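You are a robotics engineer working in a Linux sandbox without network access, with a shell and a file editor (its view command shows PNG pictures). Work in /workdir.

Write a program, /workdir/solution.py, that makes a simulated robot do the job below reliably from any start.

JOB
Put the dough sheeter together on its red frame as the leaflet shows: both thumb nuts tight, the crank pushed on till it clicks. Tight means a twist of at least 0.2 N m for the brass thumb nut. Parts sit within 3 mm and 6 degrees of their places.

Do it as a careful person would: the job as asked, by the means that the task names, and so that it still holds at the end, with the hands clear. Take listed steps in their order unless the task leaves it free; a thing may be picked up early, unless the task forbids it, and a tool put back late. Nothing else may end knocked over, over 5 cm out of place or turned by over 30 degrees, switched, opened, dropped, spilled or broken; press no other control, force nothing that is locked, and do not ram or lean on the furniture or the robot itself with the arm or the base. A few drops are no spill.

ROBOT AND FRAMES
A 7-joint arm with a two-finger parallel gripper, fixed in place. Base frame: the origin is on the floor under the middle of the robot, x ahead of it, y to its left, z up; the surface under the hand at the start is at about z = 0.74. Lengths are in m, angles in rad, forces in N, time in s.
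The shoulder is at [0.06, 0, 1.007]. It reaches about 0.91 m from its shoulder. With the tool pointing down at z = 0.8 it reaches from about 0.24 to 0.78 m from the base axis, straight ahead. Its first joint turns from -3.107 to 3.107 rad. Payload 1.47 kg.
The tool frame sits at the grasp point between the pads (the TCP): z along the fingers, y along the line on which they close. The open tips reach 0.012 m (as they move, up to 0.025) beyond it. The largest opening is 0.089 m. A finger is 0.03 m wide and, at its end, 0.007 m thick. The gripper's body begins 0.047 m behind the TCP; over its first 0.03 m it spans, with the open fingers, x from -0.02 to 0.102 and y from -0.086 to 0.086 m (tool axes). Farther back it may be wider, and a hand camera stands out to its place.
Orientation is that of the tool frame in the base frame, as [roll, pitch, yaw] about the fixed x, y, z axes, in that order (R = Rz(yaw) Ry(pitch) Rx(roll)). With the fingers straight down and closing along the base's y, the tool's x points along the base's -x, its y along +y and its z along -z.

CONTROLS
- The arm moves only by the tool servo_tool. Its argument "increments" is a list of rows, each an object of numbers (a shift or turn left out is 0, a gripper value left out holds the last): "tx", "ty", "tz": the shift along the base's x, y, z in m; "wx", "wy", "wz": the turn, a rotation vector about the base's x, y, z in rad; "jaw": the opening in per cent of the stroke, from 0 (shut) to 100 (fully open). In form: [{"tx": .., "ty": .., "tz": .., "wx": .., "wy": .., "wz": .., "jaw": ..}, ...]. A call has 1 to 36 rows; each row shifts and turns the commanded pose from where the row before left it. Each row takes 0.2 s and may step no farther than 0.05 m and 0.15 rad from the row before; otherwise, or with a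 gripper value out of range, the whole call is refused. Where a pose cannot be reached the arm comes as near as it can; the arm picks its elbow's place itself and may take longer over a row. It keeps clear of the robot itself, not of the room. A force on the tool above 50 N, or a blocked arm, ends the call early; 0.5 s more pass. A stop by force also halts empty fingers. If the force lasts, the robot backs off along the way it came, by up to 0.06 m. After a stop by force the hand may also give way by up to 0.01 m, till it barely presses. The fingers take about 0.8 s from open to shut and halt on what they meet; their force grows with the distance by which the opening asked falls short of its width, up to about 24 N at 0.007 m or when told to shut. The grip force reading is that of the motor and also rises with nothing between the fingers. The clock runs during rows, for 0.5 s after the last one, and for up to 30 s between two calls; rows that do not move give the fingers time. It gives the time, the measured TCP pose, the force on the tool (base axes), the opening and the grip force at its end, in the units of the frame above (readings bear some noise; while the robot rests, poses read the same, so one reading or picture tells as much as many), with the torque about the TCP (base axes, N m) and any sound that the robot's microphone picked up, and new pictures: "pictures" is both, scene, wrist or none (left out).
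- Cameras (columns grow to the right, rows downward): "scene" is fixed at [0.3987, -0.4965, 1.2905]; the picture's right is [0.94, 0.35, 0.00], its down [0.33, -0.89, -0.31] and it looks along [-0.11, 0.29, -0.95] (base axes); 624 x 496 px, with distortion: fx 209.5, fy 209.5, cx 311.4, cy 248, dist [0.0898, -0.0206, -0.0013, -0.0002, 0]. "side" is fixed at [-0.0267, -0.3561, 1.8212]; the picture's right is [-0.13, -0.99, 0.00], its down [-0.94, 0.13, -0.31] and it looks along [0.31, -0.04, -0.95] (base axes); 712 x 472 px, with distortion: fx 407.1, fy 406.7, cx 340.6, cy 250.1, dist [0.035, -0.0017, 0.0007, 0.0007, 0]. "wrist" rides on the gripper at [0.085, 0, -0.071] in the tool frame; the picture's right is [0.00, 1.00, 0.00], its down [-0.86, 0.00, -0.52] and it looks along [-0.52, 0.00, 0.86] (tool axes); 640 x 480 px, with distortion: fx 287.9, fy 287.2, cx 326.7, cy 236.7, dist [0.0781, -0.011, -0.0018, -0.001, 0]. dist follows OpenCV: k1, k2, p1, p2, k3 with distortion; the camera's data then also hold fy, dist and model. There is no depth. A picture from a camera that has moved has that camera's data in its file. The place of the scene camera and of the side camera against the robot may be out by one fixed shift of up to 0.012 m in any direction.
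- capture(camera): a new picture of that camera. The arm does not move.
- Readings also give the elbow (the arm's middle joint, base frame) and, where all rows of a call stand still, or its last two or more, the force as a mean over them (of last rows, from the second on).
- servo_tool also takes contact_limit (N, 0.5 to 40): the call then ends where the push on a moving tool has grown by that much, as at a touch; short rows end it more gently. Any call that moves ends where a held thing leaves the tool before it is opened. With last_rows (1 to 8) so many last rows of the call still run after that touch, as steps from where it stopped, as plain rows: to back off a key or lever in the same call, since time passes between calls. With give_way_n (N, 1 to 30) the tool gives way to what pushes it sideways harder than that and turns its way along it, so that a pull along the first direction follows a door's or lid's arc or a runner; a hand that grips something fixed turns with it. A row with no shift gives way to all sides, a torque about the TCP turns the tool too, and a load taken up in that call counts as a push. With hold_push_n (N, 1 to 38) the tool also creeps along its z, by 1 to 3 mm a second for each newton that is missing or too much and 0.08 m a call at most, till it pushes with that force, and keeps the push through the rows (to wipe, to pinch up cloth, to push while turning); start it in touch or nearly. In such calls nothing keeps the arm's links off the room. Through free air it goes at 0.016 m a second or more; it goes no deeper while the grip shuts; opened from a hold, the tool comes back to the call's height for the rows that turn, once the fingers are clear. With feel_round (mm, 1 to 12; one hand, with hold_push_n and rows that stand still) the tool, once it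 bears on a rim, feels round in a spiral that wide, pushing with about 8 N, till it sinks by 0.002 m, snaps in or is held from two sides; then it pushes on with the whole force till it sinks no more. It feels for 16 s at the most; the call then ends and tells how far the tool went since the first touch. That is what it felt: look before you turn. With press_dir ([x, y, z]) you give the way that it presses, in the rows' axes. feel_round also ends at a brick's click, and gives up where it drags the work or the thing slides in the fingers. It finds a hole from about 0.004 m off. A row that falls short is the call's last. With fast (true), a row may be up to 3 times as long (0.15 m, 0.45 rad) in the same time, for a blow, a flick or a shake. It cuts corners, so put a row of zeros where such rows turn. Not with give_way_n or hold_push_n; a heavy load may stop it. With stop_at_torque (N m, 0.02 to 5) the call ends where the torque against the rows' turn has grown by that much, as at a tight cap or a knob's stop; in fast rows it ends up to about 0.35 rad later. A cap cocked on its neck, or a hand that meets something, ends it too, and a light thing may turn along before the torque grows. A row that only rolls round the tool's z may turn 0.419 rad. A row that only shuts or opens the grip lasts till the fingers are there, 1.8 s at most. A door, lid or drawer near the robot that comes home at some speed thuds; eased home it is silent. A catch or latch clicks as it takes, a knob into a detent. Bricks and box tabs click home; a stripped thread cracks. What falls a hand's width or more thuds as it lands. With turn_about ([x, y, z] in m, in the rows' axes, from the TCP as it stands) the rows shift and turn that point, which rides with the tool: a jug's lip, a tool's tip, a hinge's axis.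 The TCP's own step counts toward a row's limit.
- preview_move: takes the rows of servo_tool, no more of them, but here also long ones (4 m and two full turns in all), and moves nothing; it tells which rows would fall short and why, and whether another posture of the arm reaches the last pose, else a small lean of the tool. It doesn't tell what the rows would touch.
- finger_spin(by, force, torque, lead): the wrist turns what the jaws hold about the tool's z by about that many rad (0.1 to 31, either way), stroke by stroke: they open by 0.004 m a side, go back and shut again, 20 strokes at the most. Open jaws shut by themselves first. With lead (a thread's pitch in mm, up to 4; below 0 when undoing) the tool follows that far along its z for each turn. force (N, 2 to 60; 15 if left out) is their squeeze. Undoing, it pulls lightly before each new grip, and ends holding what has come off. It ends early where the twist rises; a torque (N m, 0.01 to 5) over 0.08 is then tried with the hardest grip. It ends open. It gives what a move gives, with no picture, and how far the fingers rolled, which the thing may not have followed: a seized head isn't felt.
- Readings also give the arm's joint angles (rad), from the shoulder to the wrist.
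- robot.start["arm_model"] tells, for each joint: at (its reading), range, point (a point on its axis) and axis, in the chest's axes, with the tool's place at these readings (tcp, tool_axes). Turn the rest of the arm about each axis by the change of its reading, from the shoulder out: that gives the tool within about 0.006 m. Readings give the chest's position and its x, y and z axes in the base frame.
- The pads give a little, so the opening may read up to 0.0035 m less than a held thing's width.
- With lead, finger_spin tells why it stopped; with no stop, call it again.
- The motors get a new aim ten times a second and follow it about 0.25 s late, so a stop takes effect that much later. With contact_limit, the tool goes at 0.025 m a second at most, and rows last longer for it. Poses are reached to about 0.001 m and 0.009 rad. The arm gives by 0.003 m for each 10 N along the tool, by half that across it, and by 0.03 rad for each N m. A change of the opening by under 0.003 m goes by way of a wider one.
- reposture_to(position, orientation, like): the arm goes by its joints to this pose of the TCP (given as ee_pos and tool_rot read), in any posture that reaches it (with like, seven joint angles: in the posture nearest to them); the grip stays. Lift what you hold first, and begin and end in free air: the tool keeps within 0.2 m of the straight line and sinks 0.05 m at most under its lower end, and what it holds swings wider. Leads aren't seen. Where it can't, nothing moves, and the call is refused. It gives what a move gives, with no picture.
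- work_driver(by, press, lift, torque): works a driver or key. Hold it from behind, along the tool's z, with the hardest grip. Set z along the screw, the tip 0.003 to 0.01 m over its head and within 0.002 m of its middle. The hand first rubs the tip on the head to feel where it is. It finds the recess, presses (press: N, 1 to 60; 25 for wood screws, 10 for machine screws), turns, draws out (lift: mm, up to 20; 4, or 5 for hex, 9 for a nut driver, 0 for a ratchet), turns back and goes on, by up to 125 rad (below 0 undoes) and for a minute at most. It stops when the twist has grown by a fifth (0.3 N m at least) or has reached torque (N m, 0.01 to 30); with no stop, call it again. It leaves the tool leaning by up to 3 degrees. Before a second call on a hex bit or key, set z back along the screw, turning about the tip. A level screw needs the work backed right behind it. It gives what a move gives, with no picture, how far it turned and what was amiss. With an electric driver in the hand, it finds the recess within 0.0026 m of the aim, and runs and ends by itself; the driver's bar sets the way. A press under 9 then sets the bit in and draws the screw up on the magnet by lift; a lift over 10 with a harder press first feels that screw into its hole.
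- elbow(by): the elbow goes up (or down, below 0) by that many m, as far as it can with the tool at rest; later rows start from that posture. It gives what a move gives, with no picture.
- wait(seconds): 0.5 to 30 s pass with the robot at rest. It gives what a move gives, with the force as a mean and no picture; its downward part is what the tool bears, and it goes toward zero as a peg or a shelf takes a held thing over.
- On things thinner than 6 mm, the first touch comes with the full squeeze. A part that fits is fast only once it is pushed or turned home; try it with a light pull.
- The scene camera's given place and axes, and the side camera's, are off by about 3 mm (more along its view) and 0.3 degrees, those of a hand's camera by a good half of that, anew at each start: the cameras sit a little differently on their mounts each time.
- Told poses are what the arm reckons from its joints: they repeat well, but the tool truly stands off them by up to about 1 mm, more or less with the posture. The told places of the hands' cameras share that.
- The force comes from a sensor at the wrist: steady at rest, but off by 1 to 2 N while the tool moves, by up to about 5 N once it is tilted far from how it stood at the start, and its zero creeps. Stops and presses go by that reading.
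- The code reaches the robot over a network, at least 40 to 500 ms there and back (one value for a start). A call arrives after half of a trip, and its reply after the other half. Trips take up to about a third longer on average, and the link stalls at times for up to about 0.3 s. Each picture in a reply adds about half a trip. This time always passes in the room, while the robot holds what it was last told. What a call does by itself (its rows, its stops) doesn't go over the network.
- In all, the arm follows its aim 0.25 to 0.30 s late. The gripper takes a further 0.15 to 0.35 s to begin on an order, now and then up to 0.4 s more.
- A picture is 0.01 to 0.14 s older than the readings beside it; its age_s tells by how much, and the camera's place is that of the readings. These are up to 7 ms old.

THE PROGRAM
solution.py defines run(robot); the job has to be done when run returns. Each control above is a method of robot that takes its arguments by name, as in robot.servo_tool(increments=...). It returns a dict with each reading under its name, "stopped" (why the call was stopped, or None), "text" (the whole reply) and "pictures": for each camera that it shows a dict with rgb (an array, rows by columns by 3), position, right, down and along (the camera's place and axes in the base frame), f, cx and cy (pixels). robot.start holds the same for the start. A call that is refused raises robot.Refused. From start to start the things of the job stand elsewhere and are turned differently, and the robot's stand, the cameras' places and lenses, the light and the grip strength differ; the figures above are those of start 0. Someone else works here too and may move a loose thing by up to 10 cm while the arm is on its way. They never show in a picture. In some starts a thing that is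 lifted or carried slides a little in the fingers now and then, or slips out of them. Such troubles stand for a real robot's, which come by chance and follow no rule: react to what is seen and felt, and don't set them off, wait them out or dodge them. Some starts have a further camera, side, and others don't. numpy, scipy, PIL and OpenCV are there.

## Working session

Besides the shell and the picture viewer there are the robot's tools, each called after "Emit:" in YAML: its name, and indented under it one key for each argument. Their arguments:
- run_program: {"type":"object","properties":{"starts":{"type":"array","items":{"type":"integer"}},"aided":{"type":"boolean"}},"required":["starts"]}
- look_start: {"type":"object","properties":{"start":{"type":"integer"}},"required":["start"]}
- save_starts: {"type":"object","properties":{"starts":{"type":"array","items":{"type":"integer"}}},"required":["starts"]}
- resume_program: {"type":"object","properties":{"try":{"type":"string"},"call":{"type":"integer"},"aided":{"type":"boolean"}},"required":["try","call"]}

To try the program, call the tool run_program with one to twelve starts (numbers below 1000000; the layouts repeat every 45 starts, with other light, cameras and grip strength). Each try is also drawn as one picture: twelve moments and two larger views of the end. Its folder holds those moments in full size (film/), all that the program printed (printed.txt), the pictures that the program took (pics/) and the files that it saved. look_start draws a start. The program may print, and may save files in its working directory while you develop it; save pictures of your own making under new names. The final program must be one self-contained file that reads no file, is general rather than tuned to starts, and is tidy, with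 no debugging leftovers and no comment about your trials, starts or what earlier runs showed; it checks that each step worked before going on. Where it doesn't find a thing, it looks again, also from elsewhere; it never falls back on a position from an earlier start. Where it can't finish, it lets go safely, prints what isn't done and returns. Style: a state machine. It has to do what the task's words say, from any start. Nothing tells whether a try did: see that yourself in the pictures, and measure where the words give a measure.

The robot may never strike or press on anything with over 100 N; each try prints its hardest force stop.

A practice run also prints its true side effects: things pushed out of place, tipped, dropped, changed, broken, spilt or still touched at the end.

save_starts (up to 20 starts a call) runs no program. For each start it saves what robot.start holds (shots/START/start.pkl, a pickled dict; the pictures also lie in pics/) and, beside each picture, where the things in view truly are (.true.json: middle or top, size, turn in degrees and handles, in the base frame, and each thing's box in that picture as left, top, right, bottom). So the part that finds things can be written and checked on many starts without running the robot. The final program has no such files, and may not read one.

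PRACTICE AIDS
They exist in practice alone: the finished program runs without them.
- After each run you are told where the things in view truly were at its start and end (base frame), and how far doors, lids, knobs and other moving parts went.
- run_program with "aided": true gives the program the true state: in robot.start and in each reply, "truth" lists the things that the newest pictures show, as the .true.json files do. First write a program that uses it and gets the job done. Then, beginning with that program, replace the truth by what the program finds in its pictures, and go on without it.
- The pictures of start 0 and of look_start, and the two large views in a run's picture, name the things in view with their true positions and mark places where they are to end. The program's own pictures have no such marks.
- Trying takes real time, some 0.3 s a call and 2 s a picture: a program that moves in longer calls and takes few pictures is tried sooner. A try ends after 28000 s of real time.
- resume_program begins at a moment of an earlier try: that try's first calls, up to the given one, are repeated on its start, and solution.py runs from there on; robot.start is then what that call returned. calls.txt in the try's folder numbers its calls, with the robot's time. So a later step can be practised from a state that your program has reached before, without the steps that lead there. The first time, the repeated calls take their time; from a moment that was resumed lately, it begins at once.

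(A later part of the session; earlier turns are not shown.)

```bash
cd /workdir && cat src/e_scene.py src/f_arm.py
```

```text
# ---------------------------------------------------------------- the things on the table

STRAIGHT, ACROSS, HALF_TURN = np.eye(4), rot_z(np.pi / 2), rot_z(np.pi)
UPSIDE_DOWN, ON_SIDE, ON_END = rot_x(np.pi), rot_x(np.pi / 2), rot_y(np.pi / 2)


class Kind:
    """What a sort of thing looks like, and how it lies: as laid out (usual), or after a fall (tumbled)."""

    def __init__(self, name, solids, tint, spacing=2.0, period=np.pi, turns=(STRAIGHT,), tumbles=(), raised=0.0):
        self.name, self.shape, self.tint, self.period = name, Shape(solids, spacing), tint, period
        self.usual = [shift(z=raised) @ self.lying(turn) for turn in turns]
        self.tumbled = [self.lying(turn) for turn in (*turns, *tumbles)]

    def lying(self, turn):
        """The pose, so turned, that lies on the table with its middle over the origin."""
        corners = apply(turn, self.shape.corners)
        low, high = corners.min(axis=0), corners.max(axis=0)
        return shift(*(-(low + high)[:2] / 2), TABLE_Z - low[2]) @ turn

    def span_of_yaws(self, lying):
        """How far the thing, lying so, can be turned before it looks the same again."""
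        return max(0.0, self.period - 0.01) if abs(lying[2, 2]) > 0.99 else 2 * np.pi


FRAME = Kind("frame", frame_solids(), "red")
LEAFLET = Kind("leaflet", leaflet_solids(), "any", 5, 2 * np.pi)
REST = Kind("roller rest", rest_solids(), "brown")
TIN = Kind("tin", [rod(2, (0, 0), [(0, 90), (110, 90)], 48)], "green", 5, 0.0)
TRAY = Kind("crumb tray", tray_solids(), "yellow", tumbles=(UPSIDE_DOWN, ON_SIDE, ON_END))
WHITE = Kind("white block", block_solids(20, False), "any", 1, turns=(STRAIGHT, UPSIDE_DOWN), tumbles=(ON_SIDE, ON_END))
BLUE = Kind("blue block", block_solids(31.5, True), "blue", 1, tumbles=(ON_SIDE, ON_END))
DRIVE = Kind("long drive roller", roller_solids(True), "any", period=2 * np.pi, raised=0.0077)
IDLER = Kind("short roller", roller_solids(False), "any", raised=0.0077)
FEED = Kind("feed table", table_solids(), "any", tumbles=(UPSIDE_DOWN, ON_SIDE, ON_END))
BRIDGE = Kind("top bridge", bridge_solids(), "red", tumbles=(UPSIDE_DOWN, rot_x(2.4)))
NUT = Kind("thumb nut", nut_solids(), "yellow", 1, 0.0, tumbles=(UPSIDE_DOWN, ON_SIDE))
CRANK = Kind("crank", crank_solids(), "any", 1.5, 2 * np.pi, tumbles=(ON_SIDE, inv(ON_SIDE), ON_END))
DRIVE_END = Shape([rod(0, (0, 0), [(90, 5), (99.6, 5)], 24), roller_solids(True)[-1]], 1)


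class Thing:
    """A thing's pose in the base frame and, once it is fitted, its seat on the frame."""

    def __init__(self, kind, place):
        self.kind, self.shape, self.pose = kind, kind.shape, place
        self.seat = None

    @property
    def middle(self):
        return apply(self.pose, self.shape.middle)


class Scene:
    """What is known to stand where, and the search for it in pictures."""

    def __init__(self, views):
        self.things, self.log = [], []
        self.chroma = np.median(np.vstack([v.chroma[(blur(v.steepness, 3) < 4) & v.clear][::20] for v in views]), axis=0)
        self.top, self.bare = np.zeros((2, *MAP_SIZE[::-1]), np.uint8)
        self.map_table(views)

    def merged(self, views, images, z):
        """The mean of the views' images on the table's map."""
        seen = sum(view.from_above(view.clear, z) for view in views)
        return sum(view.from_above(image, z) for view, image in zip(views, images)) / np.maximum(seen, 1)

    def map_table(self, views):
        """Adds the wide stretches of bare surface to the known table top."""
        bare = self.merged(views, [view.tint("bare", self.chroma) for view in views], TABLE_Z) > 0.6
        bare = cv2.morphologyEx(bare.astype(np.uint8), cv2.MORPH_OPEN, disc(5))
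        _, labels, stats, _ = cv2.connectedComponentsWithStats(bare, connectivity=4)
        wide = np.isin(labels, 1 + np.flatnonzero(stats[1:, 4] * MAP_CELL ** 2 > 0.02))
        self.bare[wide] = 1
        if wide.any():
            cv2.fillConvexPoly(self.top, cv2.convexHull(cv2.findNonZero(self.top | wide)), 1)

    def mark_taken(self, spot):
        cv2.circle(self.bare, ((spot[:2] - MAP_CORNER) / MAP_CELL).astype(int).tolist(), 15, 0, -1)

    def blockers(self, thing=None, middle=None):
        """The other things near enough to hide some of this one."""
        middle = thing.middle if middle is None else middle
        return [(t.shape, t.pose) for t in self.things
                if t is not thing and np.linalg.norm(t.middle - middle) < t.shape.radius + 0.18]

    def seeds(self, kind, views, level, most):
        """Spots where the kind's colour gathers and no known thing accounts for it."""
        images = []
        for view in views:
            image = view.tint(kind.tint, self.chroma).copy()
            for thing in self.things:
                mask = view.silhouette(thing.shape, thing.pose, 4)
                if thing.kind.tint not in ("any", kind.tint):
                    mask &= cv2.dilate(view.tint(thing.kind.tint, self.chroma), disc(2)) + view.dark > 0.2
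                    mask |= view.silhouette(thing.shape, thing.pose, 4) & ~view.silhouette(thing.shape, thing.pose)
                image[mask] = 0
            images.append(image)
        width = np.sort(kind.shape.high - kind.shape.low)[1:].mean() / 3.5
        cue = self.merged(views, images, level)
        cue = (blur(cue * self.top, width / MAP_CELL) - 0.8 * blur(cue, 2.5 * width / MAP_CELL)) * self.top
        rows, columns = np.nonzero((cue == cv2.dilate(cue, disc(3))) & (cue > 0.08))
        order = np.argsort(-cue[rows, columns])[:most]
        return MAP_CORNER + np.c_[columns[order], rows[order]] * MAP_CELL

    def rating(self, kind, T, views, blockers):
        """How well the pictures bear out such a thing at T: about 0 by chance, up to 0.9."""
        total, shown = 0.0, 0.3
        for view in views:
            edges, share, _ = view.support(kind.shape, T, blockers)
            pixels = view.pixels(apply(T, kind.shape.inner))
            pixels = pixels[view.at(view.clear, pixels)]
            colour = view.at(view.tint(kind.tint, self.chroma), pixels).mean() - 0.5 if len(pixels) else 0.0
            total, shown = total + share * (edges + 0.4 * colour), shown + share
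        return total / shown

    def match(self, kind, spot, views, lyings, span=None, yaws=None):
        """The best (rating, pose) for a further thing of this kind round a spot of the table."""
        shape, middle = kind.shape, np.r_[spot[:2], TABLE_Z + 0.02]
        views = [view for view in views if view.covers(middle, shape.radius)]
        views = sorted(views, key=lambda view: np.linalg.norm(view.pixels(middle) - view.centre))[:3]
        step = float(np.clip(shape.radius / 25, 0.0015, 0.006))
        given = yaws is not None
        if not given:
            yaws = np.linspace(0, 2 * np.pi, 2 * round(np.pi * shape.radius / step / 1.7), endpoint=False)
        tints = [view.tint(kind.tint, self.chroma) for view in views]
        blockers = self.blockers(middle=middle)
        results = [(-np.inf, -1.0, np.eye(4))]
        for lying in lyings:
            grid = grid_of(span or 0.005 + 0.4 * shape.radius, step)
            for other, place in blockers:
                centres = grid + apply(shift(*spot[:2]) @ lying, shape.middle)
                grid = grid[other.depth(apply(inv(place), centres)) < 0]
            if not views or len(grid) == 0:
                continue
            starts = [shift(*spot[:2]) @ rot_z(yaw) @ lying for yaw in yaws if yaw <= kind.span_of_yaws(lying) or given]
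            for _, T in scan(shape, starts, views, grid, step, tints)[:3]:
                reach = max(2.0, step * views[0].focal[0] / np.linalg.norm(views[0].eye - middle))
                T = fit(shape, T, views, level_freedom(T), blockers, (reach, reach, 2, 1.5, 1.5))
                supports = [view.support(shape, T, blockers) for view in views]
                results.append((sum(s.rating * s.amount for s in supports), self.rating(kind, T, views, blockers), T))
        top = max(rating for _, rating, _ in results)
        return max((item for item in results if item[1] > top - 0.15), key=lambda item: item[0])[1:]

    def search(self, kind, count, views, lyings=None, least=0.28):
        """Adds up to count further things of this kind, and gives them."""
        lyings = lyings or kind.usual
        level = apply(lyings[0], kind.shape.inner)[:, 2].mean()
        found, tried, spare, reach = [], {}, 3, 0.4
        while len(found) < count:
            for spot in self.seeds(kind, views, level, count + spare):
                if all(np.linalg.norm(spot - other) > 0.006 for other in tried):
                    tried[tuple(spot)] = self.match(kind, spot, views, lyings, 0.005 + reach * kind.shape.radius)
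            good = {spot: rating for spot, (rating, T) in tried.items() if rating > least and self.has_room(kind, T)}
            if spare < 10 and max(good.values(), default=0) < 0.4:
                spare, reach, tried = 10, 0.8, {spot: tried[spot] for spot in good}
            elif good:
                self.log.append((kind, sorted(good.values())[::-1]))
                found.append(self.add(kind, tried.pop(max(good, key=good.get))[1]))
            else:
                break
        return found

    def has_room(self, kind, T):
        """Whether such a thing at T would stand clear of the known ones."""
        return not any(gap(kind.shape, T, thing.shape, thing.pose) < -0.005 or thing.kind is kind
                       and np.linalg.norm(apply(T, kind.shape.middle) - thing.middle) < 0.015 for thing in self.things)

    def levels(self, spot):
        """The heights over the table of the surfaces at a spot on which something could lie."""
        heights = np.arange(0.0005, 0.17, 0.001)
        points = np.c_[np.tile(spot[:2], (len(heights), 1)), TABLE_Z + heights]
        solid = np.any([t.shape.depth(apply(inv(t.pose), points)) > -0.0005 for t in self.things], axis=0)
        return [heights[n] - 0.0005 for n in range(len(heights) - 15)
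                if (n == 0 or solid[n - 1]) and not solid[n:n + 15].any()]

    def search_fallen(self, kind, views, near):
        """The best (rating, pose) for a thing that lies anyhow, on the table or on other things."""
        def tries(spots):
            for spot in spots:
                lyings = [shift(z=level) @ lying for level in self.levels(spot) for lying in kind.tumbled]
                T = self.match(kind, spot, views, lyings)[1]
                blockers = self.blockers(middle=apply(T, kind.shape.middle))
                loose = fit(kind.shape, T, views, spread(0.005, 0.2), blockers, (5, 4, 3, 3, 2, 2, 1.5, 1.5))
                for place, doubt in ((T, 0.0), (loose, 0.04)):
                    if self.has_room(kind, place) and lowest(kind.shape, place) > TABLE_Z - 0.003:
                        yield self.rating(kind, place, views, blockers) - doubt, place

        level = TABLE_Z + min(kind.shape.high - kind.shape.low) / 2
        spots = np.vstack([self.seeds(kind, views, level + lift, 5) for lift in (0.0, 0.012)])
        spots = [spot for n, spot in enumerate(spots) if all(np.linalg.norm(spot - other) > 0.008 for other in spots[:n])]
        best = max(tries(spots), key=lambda item: item[0], default=(0.0, None))
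        if best[0] < 0.35:
            spots = near[:2] + grid_of(0.09, 0.008 + 0.55 * kind.shape.radius)[:, :2]
            best = max([best, *tries(spots)], key=lambda item: item[0])
        return best

    def add(self, kind, place):
        self.things.append(Thing(kind, place))
        return self.things[-1]

    def loose(self, kind):
        return [thing for thing in self.things if thing.kind is kind and thing.seat is None]

    def find_parts(self, views):
        """Adds what is still unknown of the things laid out; tells whether all parts are known."""
        counts = {TIN: 1, BRIDGE: 1, TRAY: 1, BLUE: 2, NUT: 2, DRIVE: 1, IDLER: 1, REST: 1, FEED: 2, CRANK: 1, WHITE: 4}
        for kind, count in counts.items():
            if kind is DRIVE:
                self.find_rollers([roller for roller in (DRIVE, IDLER) if not self.loose(roller)], views)
            elif kind is not IDLER:
                self.search(kind, count - len(self.loose(kind)), views, least=0.15 if kind in (TIN, REST) else 0.3)
        return all(len(self.loose(kind)) >= count for kind, count in counts.items() if kind not in (TIN, REST))

    def find_leaflet(self, views, beyond):
        """The leaflet stands somewhere beyond this point, seen from the robot."""
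        results = []
        for bearing in heading(beyond) + np.radians([-30, -15, 0, 15, 30]):
            spot = beyond[:2] + 0.25 * np.array([np.cos(bearing), np.sin(bearing)])
            results.append(self.match(LEAFLET, spot, views, LEAFLET.usual, 0.12,
                                      bearing + np.radians(np.arange(-7, 8, 1.75))))
        rating, T = max(results, key=lambda item: item[0])
        self.log.append((LEAFLET, [rating]))
        if rating > 0.3:
            self.add(LEAFLET, T)

    def find_rollers(self, wanted, views, lyings=None):
        """Finds rollers by their bodies, then tells the long one by its end."""
        rollers = self.search(IDLER, len(wanted), views, lyings, 0.2)
        options = []
        for roller, turn in itertools.product(rollers, (np.eye(4), HALF_TURN)):
            T = roller.pose @ turn
            marks = np.array([view.support(DRIVE_END, T, [(IDLER.shape, T)] + self.blockers(roller)) for view in views])
            options.append((marks[:, 0] @ marks[:, 1] / (marks[:, 1].sum() + 0.3), roller, T))
        self.log.append((DRIVE, sorted(o[0] for o in options)[::-1]))
        if DRIVE in wanted and options:
            rating, roller, T = max(options, key=lambda item: item[0])
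            if rating > 0 or len(rollers) == len(wanted):
                self.things.remove(roller)
                self.add(DRIVE, T)


# ---------------------------------------------------------------- the arm

FULL_OPENING = 0.089
DOWN = rot_x(np.pi)


class Trouble(Exception):
    """A step did not go as planned."""


def jaw(opening):
    return float(np.clip(100 * opening / FULL_OPENING, 0, 100))


class Kinematics:
    """The arm's chain, for many postures at once."""

    def __init__(self, start):
        model = start["arm_model"]
        chest = pose(start["chest position"])
        chest[:3, :3] = np.array(start["chest axes"]).T
        self.zero = np.array(model["at"])
        self.points = apply(chest, model["point"])
        self.axes = np.array([chest[:3, :3] @ unit(a) for a in model["axis"]])
        self.tool = pose(model["tcp"])
        self.tool[:3, :3] = Rotation.from_matrix(np.array(model["tool_axes"]).T).as_matrix()
        self.tool = chest @ self.tool
        self.shoulder = self.points[0]
        self.limits = np.array(model["range"]) + [0.12, -0.12]
        self.limits[3, 0] = 0.72

    def forward(self, q):
        """The tool's poses, and each joint's place and axis."""
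        T = np.tile(np.eye(4), (len(q), 1, 1))
        link = T.copy()
        points, axes = [], []
        for j in range(7):
            points.append(T[:, :3, :3] @ self.points[j] + T[:, :3, 3])
            axes.append(T[:, :3, :3] @ self.axes[j])
            link[:, :3, :3] = Rotation.from_rotvec(np.outer(q[:, j] - self.zero[j], self.axes[j])).as_matrix()
            link[:, :3, 3] = self.points[j] - link[:, :3, :3] @ self.points[j]
            T = T @ link
        return T @ self.tool, np.stack(points, axis=1), np.stack(axes, axis=1)

    def natural(self, targets):
        """A first guess with the elbow up."""
        wrist = targets[:, :3, 3] - 0.25 * targets[:, :3, 2] - self.shoulder
        bearing = np.arctan2(wrist[:, 1], wrist[:, 0])
        side = np.c_[-np.sin(bearing), np.cos(bearing), 0 * bearing]
        q = np.tile([0, 0.3, 0, 1.7, 0, 1.1, 0], (len(targets), 1))
        q[:, 0] = bearing
        q[:, 6] = np.arctan2(-np.sum(targets[:, :3, 0] * side, axis=1), -np.sum(targets[:, :3, 1] * side, axis=1))
        return q

    def solve(self, targets, seeds=None):
        """Joint angles for each pose, and whether they reach it."""
        targets = np.array(targets)
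        q = self.natural(targets) if seeds is None else np.array(seeds, float)
        ease = np.array([1, 1, 0.15, 1, 1, 1, 1])
        for _ in range(30):
            T, points, axes = self.forward(q)
            turn = Rotation.from_matrix(targets[:, :3, :3] @ T[:, :3, :3].transpose(0, 2, 1)).as_rotvec()
            error = np.c_[targets[:, :3, 3] - T[:, :3, 3], 0.3 * turn]
            reached = np.linalg.norm(error, axis=1) < 5e-4
            if reached.all():
                break
            J = np.concatenate([np.cross(axes, T[:, None, :3, 3] - points), 0.3 * axes], axis=2) * ease[:, None]
            square = J.transpose(0, 2, 1) @ J + 1e-4 * np.eye(6)
            step = (J @ np.linalg.solve(square, error[..., None]))[..., 0] * ease
            step *= 0.4 / np.maximum(0.4, np.abs(step).max(axis=1, keepdims=True))
            q = np.clip(q + step, self.limits[:, 0], self.limits[:, 1])
        return q, reached


class Arm:
    """Moves the tool, and keeps the last readings."""

    def __init__(self, robot):
        self.robot = robot
        self.chain = Kinematics(robot.start)
        self.reply = robot.start
        self.camera_error = np.eye(4)

    @property
    def tool(self):
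        T = pose(self.reply["ee_pos"])
        T[:3, :3] = Rotation.from_euler("xyz", self.reply["tool_rot"]).as_matrix()
        return T

    @property
    def joints(self):
        return np.array(self.reply["joint angles"])

    @property
    def opening(self):
        return self.reply["gripper_width"]

    @property
    def force(self):
        return np.array(self.reply.get("mean force", self.reply["wrist_force"]))

    def send(self, rows, **options):
        """Runs rows; tells why they were stopped, or None."""
        self.reply = self.robot.servo_tool(increments=rows, **options)
        return self.reply["stopped"]

    def follow(self, poses, step=0.045, opening=None, still=0, picture=False, **options):
        """Goes through the poses in straight lines, with rows of up to step; tells why it was stopped, or None."""
        rows, last = [], self.tool
        for target, length in zip(poses, np.broadcast_to(step, len(poses))):
            offset, turn = target[:3, 3] - last[:3, 3], rotvec_of(target @ inv(last))
            count = int(np.ceil(max(np.linalg.norm(offset) / length, np.linalg.norm(turn) / 0.145, 1e-6)))
            row = dict(zip(("tx", "ty", "tz", "wx", "wy", "wz"), (np.r_[offset, turn] / count).tolist()))
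            rows += [dict(row) for _ in range(count)]
            last = target
        rows += [{"tx": 0.0} for _ in range(still)]
        if opening is not None:
            rows[0]["jaw"] = jaw(opening)
        for first in range(0, len(rows), 36):
            shoot = picture and first + 36 >= len(rows)
            stopped = self.send(rows[first:first + 36], pictures="wrist" if shoot else "none", **options)
            if stopped:
                return stopped
        return None

    def set_opening(self, opening):
        self.send([{"jaw": jaw(opening)}])

    def raise_elbow(self):
        """Brings the elbow back up where it has sagged sideways."""
        elbows = self.chain.forward(np.array([self.chain.solve([self.tool])[0][0], self.joints]))[1][:, 3]
        if np.linalg.norm(elbows[0] - elbows[1]) > 0.05:
            try:
                self.reply = self.robot.elbow(by=0.3)
            except self.robot.Refused:
                pass

    def reposture(self, target):
        """Goes by the joints into the elbow-up posture; false where the arm finds no way."""
        try:
            self.reply = self.robot.reposture_to(
                position=target[:3, 3].tolist(), like=self.chain.solve([target])[0][0].tolist(),
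                orientation=Rotation.from_matrix(target[:3, :3]).as_euler("xyz").tolist())
        except self.robot.Refused:
            return False
        return not self.reply["stopped"]

    def straighten(self):
        """Goes back into the elbow-up posture, high over the table, if the wrist has swung out of it."""
        if np.abs(self.chain.solve([self.tool])[0][0] - self.joints)[4:].max() > 1.2:
            self.follow([moved(self.tool, max(0.0, TABLE_Z + 0.36 - self.tool[2, 3]) * UP)], step=0.02)
            self.reposture(shift(*self.chain.shoulder[:2]) @ rot_z(heading(self.tool[:3, 3])) @ shift(0.42, 0, 1.1) @ DOWN)

    def view(self):
        """The hand camera's picture from the present pose."""
        if "wrist" not in self.reply["pictures"]:
            self.follow([], still=1, picture=True)
        return View(self.reply["pictures"]["wrist"], self.camera_error, self.tool, self.opening)
```

```bash
cd /workdir && cat src/g_plan.py; cat dv/log.py; cat res.py lg.py m.py build.py; cat tmp/data.py
```

```text
# ---------------------------------------------------------------- grasps and ways

Grasp = collections.namedtuple("Grasp", "pose width cost")
Goal = collections.namedtuple("Goal", "pose cost seat", defaults=(0.0, None))
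Reach = collections.namedtuple("Reach", "cost tool goal opening")
Plan = collections.namedtuple("Plan", "cost grasp pick place")

MOST_TILT = np.radians(66)


def pinches(centre, turn, width, bites, slides=(0,), cost=0.0):
    """Grasps that close along the turned y at centre, from all round that line; lengths in mm.

    The tips reach past the centre by a bite. Earlier bites and short slides are preferred.
    """
    line = shift(*np.multiply(centre, MM)) @ turn
    return [Grasp(line @ shift(slide * MM) @ rot_y(tilt) @ DOWN @ side @ shift(z=bite * MM - fingertip(width * MM)),
                  width * MM, cost + 0.3 * rank + (slide / 25) ** 2)
            for rank, bite in enumerate(bites) for slide in slides for side in (np.eye(4), HALF_TURN)
            for tilt in np.radians(np.arange(-180, 180, 10))]


GRASPS = {
    TRAY: pinches((0, 0, 9), STRAIGHT, 34.7, (5.5,), (0, -15, 15, -28, 28)),
    WHITE: pinches((0, 0, 10), ACROSS, 21.1, (6, 3, 0, -2), (0, -6, 6, -15, 15)),
    BLUE: pinches((0, 0, 15.75), ACROSS, 21.1, (3, -1, -4), (0, -6, 6)),
    DRIVE: pinches((2, 0, 0), STRAIGHT, 30, (10,), (0, -12, 12)),
    IDLER: pinches((0, 0, 0), STRAIGHT, 30, (10,), (0, -12, 12)),
    FEED: pinches((63.5, 0, 74), ACROSS, 3, (6,), (0, -6, 6)) + pinches((0, 0, 58), STRAIGHT, 53, (7,)),
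    BRIDGE: pinches((0, 0, 19), STRAIGHT, 18, (8,), (0, -10, 10)),
    NUT: pinches((0, 0, 11), STRAIGHT, 25.7, (7,)),
    CRANK: pinches((18, 0, 21), STRAIGHT, 18.6, (7,)),
}
REGRASPS = {
    TRAY: pinches((40, 0, 9), STRAIGHT, 34.7, (6,)) + pinches((-40, 0, 9), STRAIGHT, 34.7, (6,))
    + pinches((40, 0, 9), ON_SIDE, 17.9, (8,)) + pinches((-40, 0, 9), ON_SIDE, 17.9, (8,)),
    WHITE: pinches((0, 0, 10), STRAIGHT, 33.8, (3, 0)) + pinches((0, 0, 10), ON_SIDE, 19.8, (3, 0)),
    BLUE: pinches((0, 0, 15.75), STRAIGHT, 33.8, (3, 0)) + pinches((0, 0, 15.75), ON_SIDE, 31.3, (3, 0)),
    FEED: pinches((63.5, 15, 68), ACROSS, 3, (4,)) + pinches((63.5, -15, 68), ACROSS, 3, (4,))
    + pinches((63.5, 0, 22), ACROSS, 3, (4,)) + pinches((45, 0, 58), STRAIGHT, 53, (7,)),
    BRIDGE: pinches((0, 0, 4), STRAIGHT, 63.8, (3,), cost=0.5) + pinches((0, 0, 19), ACROSS, 68, (6, 0)),
    NUT: pinches((0, 0, 8), ON_SIDE, 16.1, (4, 0)),
    CRANK: pinches((40.2, 0, 46), STRAIGHT, 18, (6,)) + pinches((40.2, 0, 46), ACROSS, 18, (5, 2))
    + pinches((20, 0, 12.7), ACROSS, 61, (4,)),
}
ROLLS = [rot_x(a) for a in np.radians([0, -12, 12, -25, 25])]
LOOK_ALIKES = {
    TRAY: [STRAIGHT, HALF_TURN], WHITE: [STRAIGHT, HALF_TURN], FEED: [STRAIGHT, HALF_TURN],
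    BLUE: [flip @ turn for flip in (STRAIGHT, shift(z=0.0315) @ UPSIDE_DOWN) for turn in (STRAIGHT, HALF_TURN)],
    BRIDGE: [STRAIGHT, HALF_TURN], CRANK: [STRAIGHT], DRIVE: ROLLS,
    IDLER: ROLLS + [HALF_TURN @ roll for roll in ROLLS], NUT: [rot_z(a) for a in np.arange(12) * np.pi / 6],
}


def tilt_of(tool):
    return np.arccos(np.clip(-tool[..., 2, 2], -1, 1))


def way_out(thing, goal):
    """The direction from which a thing goes to its goal."""
    return goal.pose[:3, 2] if thing.kind is CRANK and goal.seat is not None else UP


class Planner:
    """Chooses grasps and ways that the arm reaches and that keep the hand clear."""

    def __init__(self, chain, scene):
        self.chain, self.scene = chain, scene
        self.spurned = []
        self.column = Shape([rod(2, (0, 0), [(0, 85), (400, 85)], 12), box((-200, 100), (-130, 130), (-40, 10))], 10)
        self.column_pose = shift(*chain.shoulder[:2], TABLE_Z)

    def obstacles(self, but=None):
        return [(t.shape, t.pose) for t in self.scene.things if t is not but] + [(self.column, self.column_pose)]

    def posture_costs(self, tools):
        """How awkward each tool pose is for the arm; endless where it is out of reach."""
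        tools = np.array(tools)
        raised = tools.copy()
        raised[:, 2, 3] += 0.03
        q, reached = self.chain.solve(np.concatenate([tools, raised]))
        q, reached = q[:len(tools)], reached[:len(tools)] & reached[len(tools):]
        wrist = tools[:, :3, 3] - 0.25 * tools[:, :3, 2] - self.chain.shoulder
        near = np.linalg.norm(wrist[:, :2], axis=1)
        cost = (3 * tilt_of(tools) ** 2 + 0.6 * (q[:, 6] / 2) ** 4 + ramp(-q[:, 3], -0.95, -0.72)
                + 2 * ramp(-near, -0.24, -0.16) + 0.5 * (q[:, 4] / 1.5) ** 2 + 2 * ramp(-q[:, 5], -0.7, -0.35))
        return np.where(reached & (np.abs(q[:, 6]) < 2.7) & (near > 0.16) & (q[:, 5] > 0.35), cost, np.inf)

    def crowding(self, tools, opening, obstacles, least, slack=0.0):
        """A cost for how near the hand comes to things at these poses; endless where it would touch."""
        cost = 0.0
        for shape, needed, wanted, floor in ((fingers_at(opening), least, 0.005, 0.0025),
                                             (HAND_BODY, 0.004, 0.016, 0.012)):
            room = wanted
            for tool in tools:
                if lowest(shape, tool) < TABLE_Z + floor - slack:
                    return np.inf
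                for other, place in obstacles:
                    room = min(room, gap(shape, tool, other, place, wanted))
                    if room < needed - slack:
                        return np.inf
            cost += 1.5 * ((wanted - room) / (wanted - needed)) ** 2
        return cost

    def pick_cost(self, tool, grasp, obstacles):
        """The cost of coming down round the part, and the opening for that."""
        way = [moved(tool, height * UP) for height in (0, 0.015, 0.04, 0.08)]
        return min((self.crowding(way, grasp.width + spare, obstacles, 0.0015) + cost, grasp.width + spare)
                   for spare, cost in ((0.016, 0), (0.008, 0.7)))

    def place_cost(self, thing, tool, goal, grasp, obstacles, slack=0.0):
        """The cost of letting go and drawing back, and the opening for that."""
        way = [moved(tool, length * way_out(thing, goal)) for length in (0, 0.015, 0.04)]
        return min((self.crowding(way, grasp.width + spare, obstacles, 0.0005, slack) + cost, grasp.width + spare)
                   for spare, cost in ((0.014, 0), (0.008, 0.3), (0.004, 0.8)))

    def reaches(self, grasps, goals, upright=False):
        """For each grasp, the (cost, tool, goal) that the arm reaches with the part at a goal, cheapest first."""
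        options = [(n, goal.pose @ grasp.pose, goal) for n, grasp in enumerate(grasps) for goal in goals]
        options = [(n, tool, goal) for n, tool, goal in options
                   if tilt_of(tool) < (0.08 if upright and goal.seat is not None else MOST_TILT)]
        table = [[] for _ in grasps]
        for (n, tool, goal), cost in zip(options, self.posture_costs([o[1] for o in options]) if options else []):
            if np.isfinite(cost):
                table[n].append((cost + goal.cost, tool, goal))
        return [sorted(row, key=lambda item: item[0]) for row in table]

    def cheapest(self, row, judge, budget):
        best = Reach(budget, None, None, None)
        for cost, tool, goal in row:
            if cost < best.cost:
                extra, opening = judge(tool, goal)
                if cost + extra < best.cost:
                    best = Reach(cost + extra, tool, goal, opening)
        return best

    def placing(self, thing, grasp, goals, slack=0.0):
        """The best reach to one of the goals with the thing held so, or None."""
        others = self.obstacles(thing)
        row = self.reaches([grasp], goals, thing.kind is NUT)[0]
        place = self.cheapest(row, lambda tool, goal: self.place_cost(thing, tool, goal, grasp, others, slack), np.inf)
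        return place if place.goal else None

    def transfer(self, thing, start, goals, budget=np.inf):
        """The best plan to take the thing from the pose start to one of the goals, or None."""
        kind, others = thing.kind, self.obstacles(thing)
        grasps = GRASPS[kind] + (REGRASPS.get(kind, []) if goals[0].seat is None else [])
        picks = self.reaches(grasps, [Goal(start @ turn) for turn in LOOK_ALIKES[kind]])
        usable = [n for n, row in enumerate(picks) if row]
        places = dict(zip(usable, self.reaches([grasps[n] for n in usable], goals, kind is NUT)))
        floors = {n: grasps[n].cost + picks[n][0][0] + places[n][0][0] for n in usable if places[n]}
        best = None
        for n in sorted(floors, key=floors.get):
            grasp = grasps[n]
            if floors[n] >= budget:
                break
            cost = grasp.cost + sum(1.5 for other in self.spurned if other is grasp)
            pick = self.cheapest(picks[n], lambda tool, goal: self.pick_cost(
                tool, grasp, others + [(thing.shape, goal.pose)]), budget - cost - places[n][0][0])
            if pick.goal is None:
                continue
            place = self.cheapest(places[n], lambda tool, goal: self.place_cost(thing, tool, goal, grasp, others),
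                                  budget - cost - pick.cost)
            if place.goal:
                budget = cost + pick.cost + place.cost
                best = Plan(budget, grasp, pick, place)
        return best

    def free_spots(self, thing):
        """Spots of the table in easy reach, those with the most room round them first."""
        inland = cv2.distanceTransform(self.scene.top, cv2.DIST_L2, 5) * MAP_CELL
        bare = cv2.distanceTransform(self.scene.bare, cv2.DIST_L2, 5) * MAP_CELL
        rows, columns = np.nonzero((np.minimum(inland - 0.04, bare - 0.005) > thing.shape.radius)[::6, ::6])
        spots = np.c_[MAP_CORNER + np.c_[columns, rows] * 6 * MAP_CELL, np.full(len(rows), TABLE_Z + 0.01)]
        away = np.linalg.norm((spots - self.chain.shoulder)[:, :2], axis=1)
        room = np.min([np.linalg.norm((spots[:, None] - apply(t.pose, t.shape.probes[::3]))[..., :2], axis=2).min(axis=1)
                       for t in self.scene.things if t is not thing], axis=0) - thing.shape.radius
        merit = np.minimum(room, 0.1) - 0.3 * np.abs(away - 0.47) - 0.05 * np.linalg.norm(spots - thing.middle, axis=1)
        chosen = []
        for n in np.argsort(-merit):
            if room[n] > 0.015 and all(np.linalg.norm(spots[n] - other) > 0.09 for other in chosen):
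                chosen.append(spots[n])
        return chosen[:4]

    def stages(self, kind, spot, turns=(STRAIGHT,)):
        """Goals for setting a thing down at a spot."""
        return [Goal(shift(*spot[:2]) @ rot_z(yaw) @ lying @ turn, 0.0 if lying is kind.tumbled[0] else 1.0)
                for lying in kind.tumbled for turn in turns
                for yaw in np.arange(0, kind.span_of_yaws(lying) + 0.001, np.pi / 4)]

    def staging(self, thing, goals):
        """A plan to set the thing down where it is fewer moves from a goal, or None."""
        kind = thing.kind
        for most_moves in (1, 3):
            for spot in self.free_spots(thing):
                waiting, onward = self.stages(kind, spot), goals
                for _ in range(most_moves):
                    plans = [self.transfer(thing, stage.pose, onward) for stage in waiting]
                    onward = [Goal(stage.pose @ turn, stage.cost + plan.cost)
                              for stage, plan in zip(waiting, plans) if plan for turn in LOOK_ALIKES[kind]]
                    waiting = [stage for stage, plan in zip(waiting, plans) if not plan]
                    if not onward:
                        break
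                    plan = self.transfer(thing, thing.pose, onward)
                    if plan:
                        return plan
        return None

    def clear(self, tools, shapes, obstacles, room):
        """Whether the shapes (each with its pose in tool axes) keep this room at all the tool poses."""
        return all(lowest(shape, tool @ held) > TABLE_Z + room
                   and all(gap(shape, tool @ held, other, place, room) >= room for other, place in obstacles)
                   for tool in tools for shape, held in shapes)

    def route(self, start, target, shapes, obstacles):
        """Poses from start up, across and to a point above the target, clear of all things; or None."""
        for rise, pull in ((0, 0), (0.03, 0), (0.06, 0), (0.1, 0), (0.14, 0), (0.06, 0.15), (0.12, 0.15),
                           (0.18, 0), (0.18, 0.15), (0.24, 0.2)):
            top = max(start[2, 3], target[2, 3])
            level = min(start[2, 3], target[2, 3]) + rise
            ends = [moved(T, max(0, level - T[2, 3]) * UP) if rise < 0.1 else
                    moved(T, (max(level, top) - T[2, 3]) * UP) for T in (start, target)]
            inner = [moved(T, pull * unit((self.chain.shoulder - T[:3, 3]) * [1, 1, 0])) for T in ends
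                     if pull and np.linalg.norm((self.chain.shoulder - T[:3, 3])[:2]) > 0.33 + pull]
            postures = self.chain.solve([ends[0]] + inner + [ends[1]])[0]
            path = [postures[:1]]
            for a, b in zip(postures, postures[1:]):
                tools = self.chain.forward(np.linspace(a, b, 30))[0]
                length = np.linalg.norm(np.diff(tools[:, :3, 3], axis=0), axis=1).sum()
                turn = sum(np.linalg.norm(rotvec_of(inv(p) @ q)) for p, q in zip(tools, tools[1:]))
                path.append(np.linspace(a, b, 2 + int(max(length / 0.037, turn / 0.13)))[1:])
            tools = list(self.chain.forward(np.vstack(path))[0])
            if self.clear(tools[len(tools) // 2:] + tools[:len(tools) // 2], shapes, obstacles, 0.018):
                return tools
        return None
import pickle,time,traceback
np.set_printoptions(precision=2,suppress=True,linewidth=200)
LOG=open('log.txt','w')
def say(*a):
    _print(*[round(x,2) if isinstance(x,float) else (np.array(x) if isinstance(x,tuple) and x and isinstance(x[0],float) else x) for x in a],file=LOG,flush=True)
DUMP=[]; CALLS=[0]; SHOTS=[]
class Spy:
    def __init__(s,r): s.r=r; s.start=r.start; s.Refused=r.Refused
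    def __getattr__(s,n):
        def call(**k):
            r=getattr(s.r,n)(**k); CALLS[0]+=1
            rows=k.get('increments',[]); o={a:b for a,b in k.items() if a not in('increments','pictures','position','orientation','like')}
            if 'ee_pos' in r:
                extra=[l for l in r['text'].split('\n') if l.split(':')[0] not in ('t','ee_pos','tool_rot','wrist_force','mean force','ft_torque','gripper_width','finger_force','joint angles','elbow','chest position','chest axes',"joints allow a turn about the tool's z of")]
                say(f"   #{CALLS[0]} t{r['t']} {n[:5]}{len(rows)}",o or '',np.array(r['ee_pos'])*1000,'F',np.array(r['wrist_force']),'M',np.array(r['ft_torque']),f"w{r['gripper_width']*1000:.1f}",'q357',np.array(r['joint angles'])[2::2],'el',round(r['elbow'][2],2),'PIC' if r['pictures'] else '',' | '.join(extra).replace('the force on the tool changed by as much as was asked; the commanded pose now lies on the row\'s line, as far along as the tool got','TOUCH')[:400])
            return r
        return call
Job.note=lambda self,*a: say('  ',*a)
_view=Arm.view
def view(self):
    v=_view(self); v.call=CALLS[0]; SHOTS.append(v)
    DUMP.append(dict(call=v.call,pic=self.reply['pictures']['wrist'],tool=self.tool,opening=self.opening)); return v
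Arm.view=view
def draw(job,v,name):
    im=np.clip(v.image,0,255).astype(np.uint8)
    for t in job.scene.things:
        if t.kind in (LEAFLET,TIN) or v.covers(t.middle,t.shape.radius) or t is job.part:
            for p in v.outline(t.shape,t.pose,job.scene.blockers(t),500)[1]: im[int(p[1]+.5),int(p[0]+.5)]=(0,255,255) if t is job.part else (0,255,0)
    cv2.putText(im,name,(5,20),0,0.6,(255,255,0),2); cv2.imwrite(f'v_{name}.jpg',im[...,::-1],[1,92])
STOP=globals().get('STOP')
KINDS={k.name:k for k in (FRAME,LEAFLET,REST,TIN,TRAY,WHITE,BLUE,DRIVE,IDLER,FEED,BRIDGE,NUT,CRANK)}
def plain(x):
    if hasattr(x,'_fields'): return (type(x).__name__,[plain(y) for y in x])
    return x
def named(x):
    if isinstance(x,tuple): return globals()[x[0]](*[named(y) for y in x[1]])
    return x
def freeze(job,state):
    th=job.scene.things
    return dict(state=state and state.__name__,things=[(t.kind.name,t.pose,t.seat) for t in th],part=th.index(job.part) if job.part in th else None,chroma=job.scene.chroma,top=np.packbits(job.scene.top),bare=np.packbits(job.scene.bare),
        steps=[s.seats for s in job.steps],plan=plain(job.plan),place=plain(job.place),held=job.held,err=job.arm.camera_error,chain=job.arm.chain.__dict__)
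def thaw(job,d):
    sc=job.scene=Scene.__new__(Scene); sc.log=[]; sc.things=[]; sc.chroma=d['chroma']; sc.top=np.unpackbits(d['top']).reshape(MAP_SIZE[::-1])
    sc.bare=np.unpackbits(d.get('bare',d['top'])).reshape(MAP_SIZE[::-1]); job.frame_seen=True
    for n,p,s in d['things']: sc.add(KINDS[n],p).seat=s
    job.arm.chain.__dict__.update(d['chain'])
    job.frame=sc.things[0]; job.planner=Planner(job.arm.chain,sc); job.part=sc.things[d['part']] if d['part'] is not None else None
    job.steps=job.steps[-len(d['steps']):]
    for s,seats in zip(job.steps,d['steps']): s.seats=seats
    job.plan,job.place,job.held,job.arm.camera_error=named(d['plan']),named(d['place']),d['held'],d['err']
    return getattr(job,globals().get('STATE') or d['state'])
_print=print
def print(*a): say('!!',*a); _print(*[str(x)[:150] for x in a])
def run(robot):
    if 'FROZEN' in globals() and 'arm_model' not in robot.start: robot.start['arm_model']=FROZEN['model']
    job=Job(Spy(robot)); state=thaw(job,FROZEN) if 'FROZEN' in globals() else job.survey; CALLS[0]=globals().get('CALL0',0); t0=time.process_time()
    try:
        while state:
            name=state.__name__
            say(f'== {name} {job.step.kind.name if job.steps else ""} cpu{time.process_time()-t0:.0f}')
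            state=job.advance(state) if hasattr(job,'advance') else state()
            if name=='survey':
                say('cam',twist_of(job.arm.camera_error)*1000,' '.join(f"{k.name.replace(' ','')[:5]}{r[0]*100:.0f}" for k,r in job.scene.log))
            if name in('choose','approach') and job.plan:
                p=job.plan; say(f'   plan {p.cost:.1f} grasp {p.grasp.cost:.1f} pick {p.pick.cost:.1f} tilt {np.degrees(tilt_of(p.pick.tool)):.0f} open {p.pick.opening*1000:.0f} place {p.place.cost:.1f} tilt {np.degrees(tilt_of(p.place.tool)):.0f}')
            if name in ('choose','align') and job.plan: pickle.dump(freeze(job,state),open(f'st_{CALLS[0]}.pkl','wb'))
            if SHOTS and job.scene:
                for v in (SHOTS if name in('survey','find','review') else SHOTS[-1:]): draw(job,v,f'{v.call:03d}_{name}')
                SHOTS.clear()
                DUMP[-1].update(state=name,err=job.arm.camera_error,things=[(t.kind.name,t.pose,t.seat,t is job.part) for t in job.scene.things],held=job.held,grasp=job.plan and tuple(job.plan.grasp))
            if STOP and STOP(job,state) or job.setbacks>globals().get('SB',6): break
    except Exception:
        say(traceback.format_exc()); print(traceback.format_exc()[-100:])
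        if SHOTS and job.scene: draw(job,SHOTS[-1],f'{SHOTS[-1].call:03d}_error')
    pickle.dump(DUMP,open('dump.pkl','wb'))
    print('left:',[(s.kind.name,len(s.seats)) for s in job.steps][:2])
# res.py RUN CALL [STATE] [extra dev files]: builds solution.py that resumes from a saved state
import sys,pickle,base64,zlib,subprocess
run,call=sys.argv[1:3]; rest=sys.argv[3:]
state=[a for a in rest if not a.endswith('.py')]; files=[a for a in rest if a.endswith('.py')]
d=pickle.load(open(f'/workdir/runs/{run}/st_{call}.pkl','rb')); d['model']=pickle.load(open('/workdir/shots/0/start.pkl','rb'))['arm_model']
open('/workdir/tmp/frozen.py','w').write(f"import pickle,base64,zlib\nFROZEN=pickle.loads(zlib.decompress(base64.b64decode({base64.b64encode(zlib.compress(pickle.dumps(d)))!r})))\nCALL0={call}\nSTATE={state[0] if state else None!r}\n")
subprocess.run(['python3','/workdir/build.py','/workdir/tmp/frozen.py',*files,'/workdir/dv/log.py']); print(d['state'])
# lg.py RUN [from-pattern] [n lines] : compact log
import sys,glob,re
f=sorted(glob.glob(f'/workdir/runs/{sys.argv[1]}*/log.txt'))
mode=sys.argv[2] if len(sys.argv)>2 else ''
for p in f:
    L=open(p).read().split('\n'); print('#####',p.split('/')[-2])
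    L=[re.sub(r'\s+',' ',l).replace('[ ','[').replace('; the commanded pose is now the measured one','').replace('contact_limit','cl').replace("'",'') for l in L]
    if mode in('','s'):
        out=[];cur=''
        for l in L:
            if l.startswith('== choose') : out.append(cur); cur=''
            elif l.startswith('== approach'): cur+=' '+l[12:].split(' cpu')[0]+':'
            elif l.startswith(' plan') and 'plan' not in cur: cur+=' plan'+re.sub(r'grasp |pick |place |open \d+ |tilt ',lambda m:{'g':'g','p':'p','o':'','t':'/'}[m.group(0)[0]],l[5:]).replace(' /','/')
            elif l.startswith(' look'): cur+=' L'+l.split()[1]
            elif l.startswith(' held'): cur+=' H'+l.split()[1]
            elif l.startswith((' lower',' felt',' spun')): cur+=' '+l.split()[0]+str([round(float(x),1) for x in re.findall(r'-?\d+\.?\d*',l)][:3]).replace(' ','')
            elif l.startswith(' check'): cur+=' C'+str([round(float(x),1 if i else 2) for i,x in enumerate(re.findall(r'-?\d+\.?\d*',l)) if i not in(1,2)]).replace(' ','')
            elif l.startswith(('!!','cam',' sides','== find','== recover','== set_down','== finish','== give')) or 'Error' in l or 'File' in l: cur+=' '+l[:160]
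            elif 'heard' in l: cur+=' '+l.split()[0]+re.search(r'heard: [^|]*',l).group(0)
            if 'passed its limit' in l: cur+=' '+l.split()[0]+'FORCESTOP'
        print('\n'.join(out+[cur]))
    else:
        a,b=map(int,mode.split('-')); on=False
        for l in L:
            m=re.match(r' #(\d+) ',l)
            if m: on=a<=int(m.group(1))<=b
            if on: print(re.sub(r'q357 \S+ \S+ \S+ el \S+','',l)[:420] if len(sys.argv)<4 else l[:420])
import sys,cv2,numpy as np,glob
# m.py run cols [crop=x0,y0,x1,y1] [k=scale] names...
run=sys.argv[1]; cols=int(sys.argv[2]); crop=None; k=1; ims=[]
for a in sys.argv[3:]:
    if a.startswith('crop='): crop=list(map(int,a[5:].split(','))); continue
    if a.startswith('k='): k=float(a[2:]); continue
    if a.startswith('run='): run=a[4:]; continue
    fs=sorted(glob.glob(f'/workdir/runs/{run}*/'+(f'v_{a}*.jpg' if a[0]!='p' else f'pics/{a[1:]}*wrist.png')))
    for f in fs:
        im=cv2.imread(f)
        if crop: im=im[crop[1]:crop[3],crop[0]:crop[2]]
        im=cv2.resize(im,None,fx=k,fy=k,interpolation=cv2.INTER_CUBIC if k>1 else cv2.INTER_AREA)
        if crop or a[0]=='p': cv2.putText(im,f.split('/')[-1][:9],(5,20),0,0.6,(0,255,255),2)
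        ims.append(im)
while len(ims)%cols: ims.append(ims[0]*0)
cv2.imwrite('/workdir/tmp/a.png',np.vstack([np.hstack(ims[i:i+cols]) for i in range(0,len(ims),cols)]))
import glob,sys
s=''.join(open(f).read() for f in sorted(glob.glob('/workdir/src/*.py')))
open('/workdir/prog.py','w').write(s)
for f in sys.argv[1:]: s+='\n'+open(f).read()
open('/workdir/solution.py','w').write(s)
import sys; sys.path.insert(0,'/workdir')
from prog import *
import pickle,json,glob
STARTS=[0,1,2,3,6,7,8,9,10,11,12,13]
def toolof(r):
    T=pose(r['ee_pos']); T[:3,:3]=Rotation.from_euler('xyz',r['tool_rot']).as_matrix(); return T
def viewof(r,err=np.eye(4)): return View(r['pictures']['wrist'],err,toolof(r),r['gripper_width'])
def survey(s):
    st,log=pickle.load(open(sorted(glob.glob(f'/workdir/runs/*_start{s}/survey.pkl'))[-1],'rb'))
    return st,[viewof(r) for r in log]
def truth(s):
    best={}
    L=max((json.load(open(f))['things'] for f in glob.glob(f'/workdir/shots/{s}/pics/*.true.json')),key=len)
    out=[]
    for t in L:
        n=t['name']; c=t['centre']; T=pose((c[0],c[1],0.74),(0,0,np.radians(t['yaw'])))
        k={'sheeter frame':'frame','crumb tray':'tray','long drive roller':'drive','short roller':'idler','white bearing block':'white','blue gap block':'blue','feed table':'table','top bridge':'bridge','brass thumb nut':'nut','crank':'crank'}[n]
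        if k=='white' and t['tilt']>90: T=T@shift(0,0,0.02)@rot_x(np.pi)
        if k=='crank': T=T@shift(-0.02)
        if k=='drive': T=T@rot_z(-np.pi/2)@shift(-0.011,0,0.0227)
        if k=='idler': T=T@rot_z(-np.pi/2)@shift(0,0,0.0227)
        out.append((k,T))
    return out
SH=dict(frame=Shape(frame_solids()),tray=Shape(tray_solids()),drive=Shape(roller_solids(True)),idler=Shape(roller_solids(False)),white=Shape(block_solids(20,False),1),blue=Shape(block_solids(31.5,True),1),table=Shape(table_solids()),bridge=Shape(bridge_solids()),nut=Shape(nut_solids(),1),crank=Shape(crank_solids(),1.5))
def overlay(v,items,k=1,box=None,gain=1):
    im=np.clip(v.image*gain,0,255).astype(np.uint8); x0,y0=0,0
    if box is not None: x0,y0,x1,y1=box; im=im[y0:y1,x0:x1]
    im=cv2.resize(im,None,fx=k,fy=k,interpolation=cv2.INTER_CUBIC)
    for it in items:
        S,T=it[:2]; px=v.outline(S,T,it[2] if len(it)>2 else ())[1]
        for p in px:
            q=(p-[x0,y0]+0.5)*k-0.5; cv2.circle(im,(int(q[0]*16),int(q[1]*16)),8,(0,255,0),-1,cv2.LINE_AA,4)
    return im
def save(ims,cols,f='/workdir/tmp/a.png'):
    ims=list(ims)
    while len(ims)%cols: ims.append(ims[0]*0)
    cv2.imwrite(f,np.vstack([np.hstack(ims[i:i+cols]) for i in range(0,len(ims),cols)])[...,::-1])
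np.set_printoptions(precision=2,suppress=True,linewidth=200)
KINDS={k.name:k for k in (FRAME,LEAFLET,REST,TIN,TRAY,WHITE,BLUE,DRIVE,IDLER,FEED,BRIDGE,NUT,CRANK)}
def dump(run):
    D=pickle.load(open(glob.glob(f'/workdir/runs/{run}*/dump.pkl')[0],'rb'))
    err=[d['err'] for d in D if 'err' in d]; err=err[0] if err else np.eye(4)
    for d in D: d['view']=View(d['pic'],err,d['tool'],d['opening'])
    return D
def scene_at(D,i):
    sc=Scene([d['view'] for d in D[:11]])
    for n,p,s,_ in D[i]['things']: sc.add(KINDS[n],p).seat=s
    return sc
def chain(run):
    return Kinematics(pickle.load(open('/workdir/shots/2/start.pkl','rb')))
```

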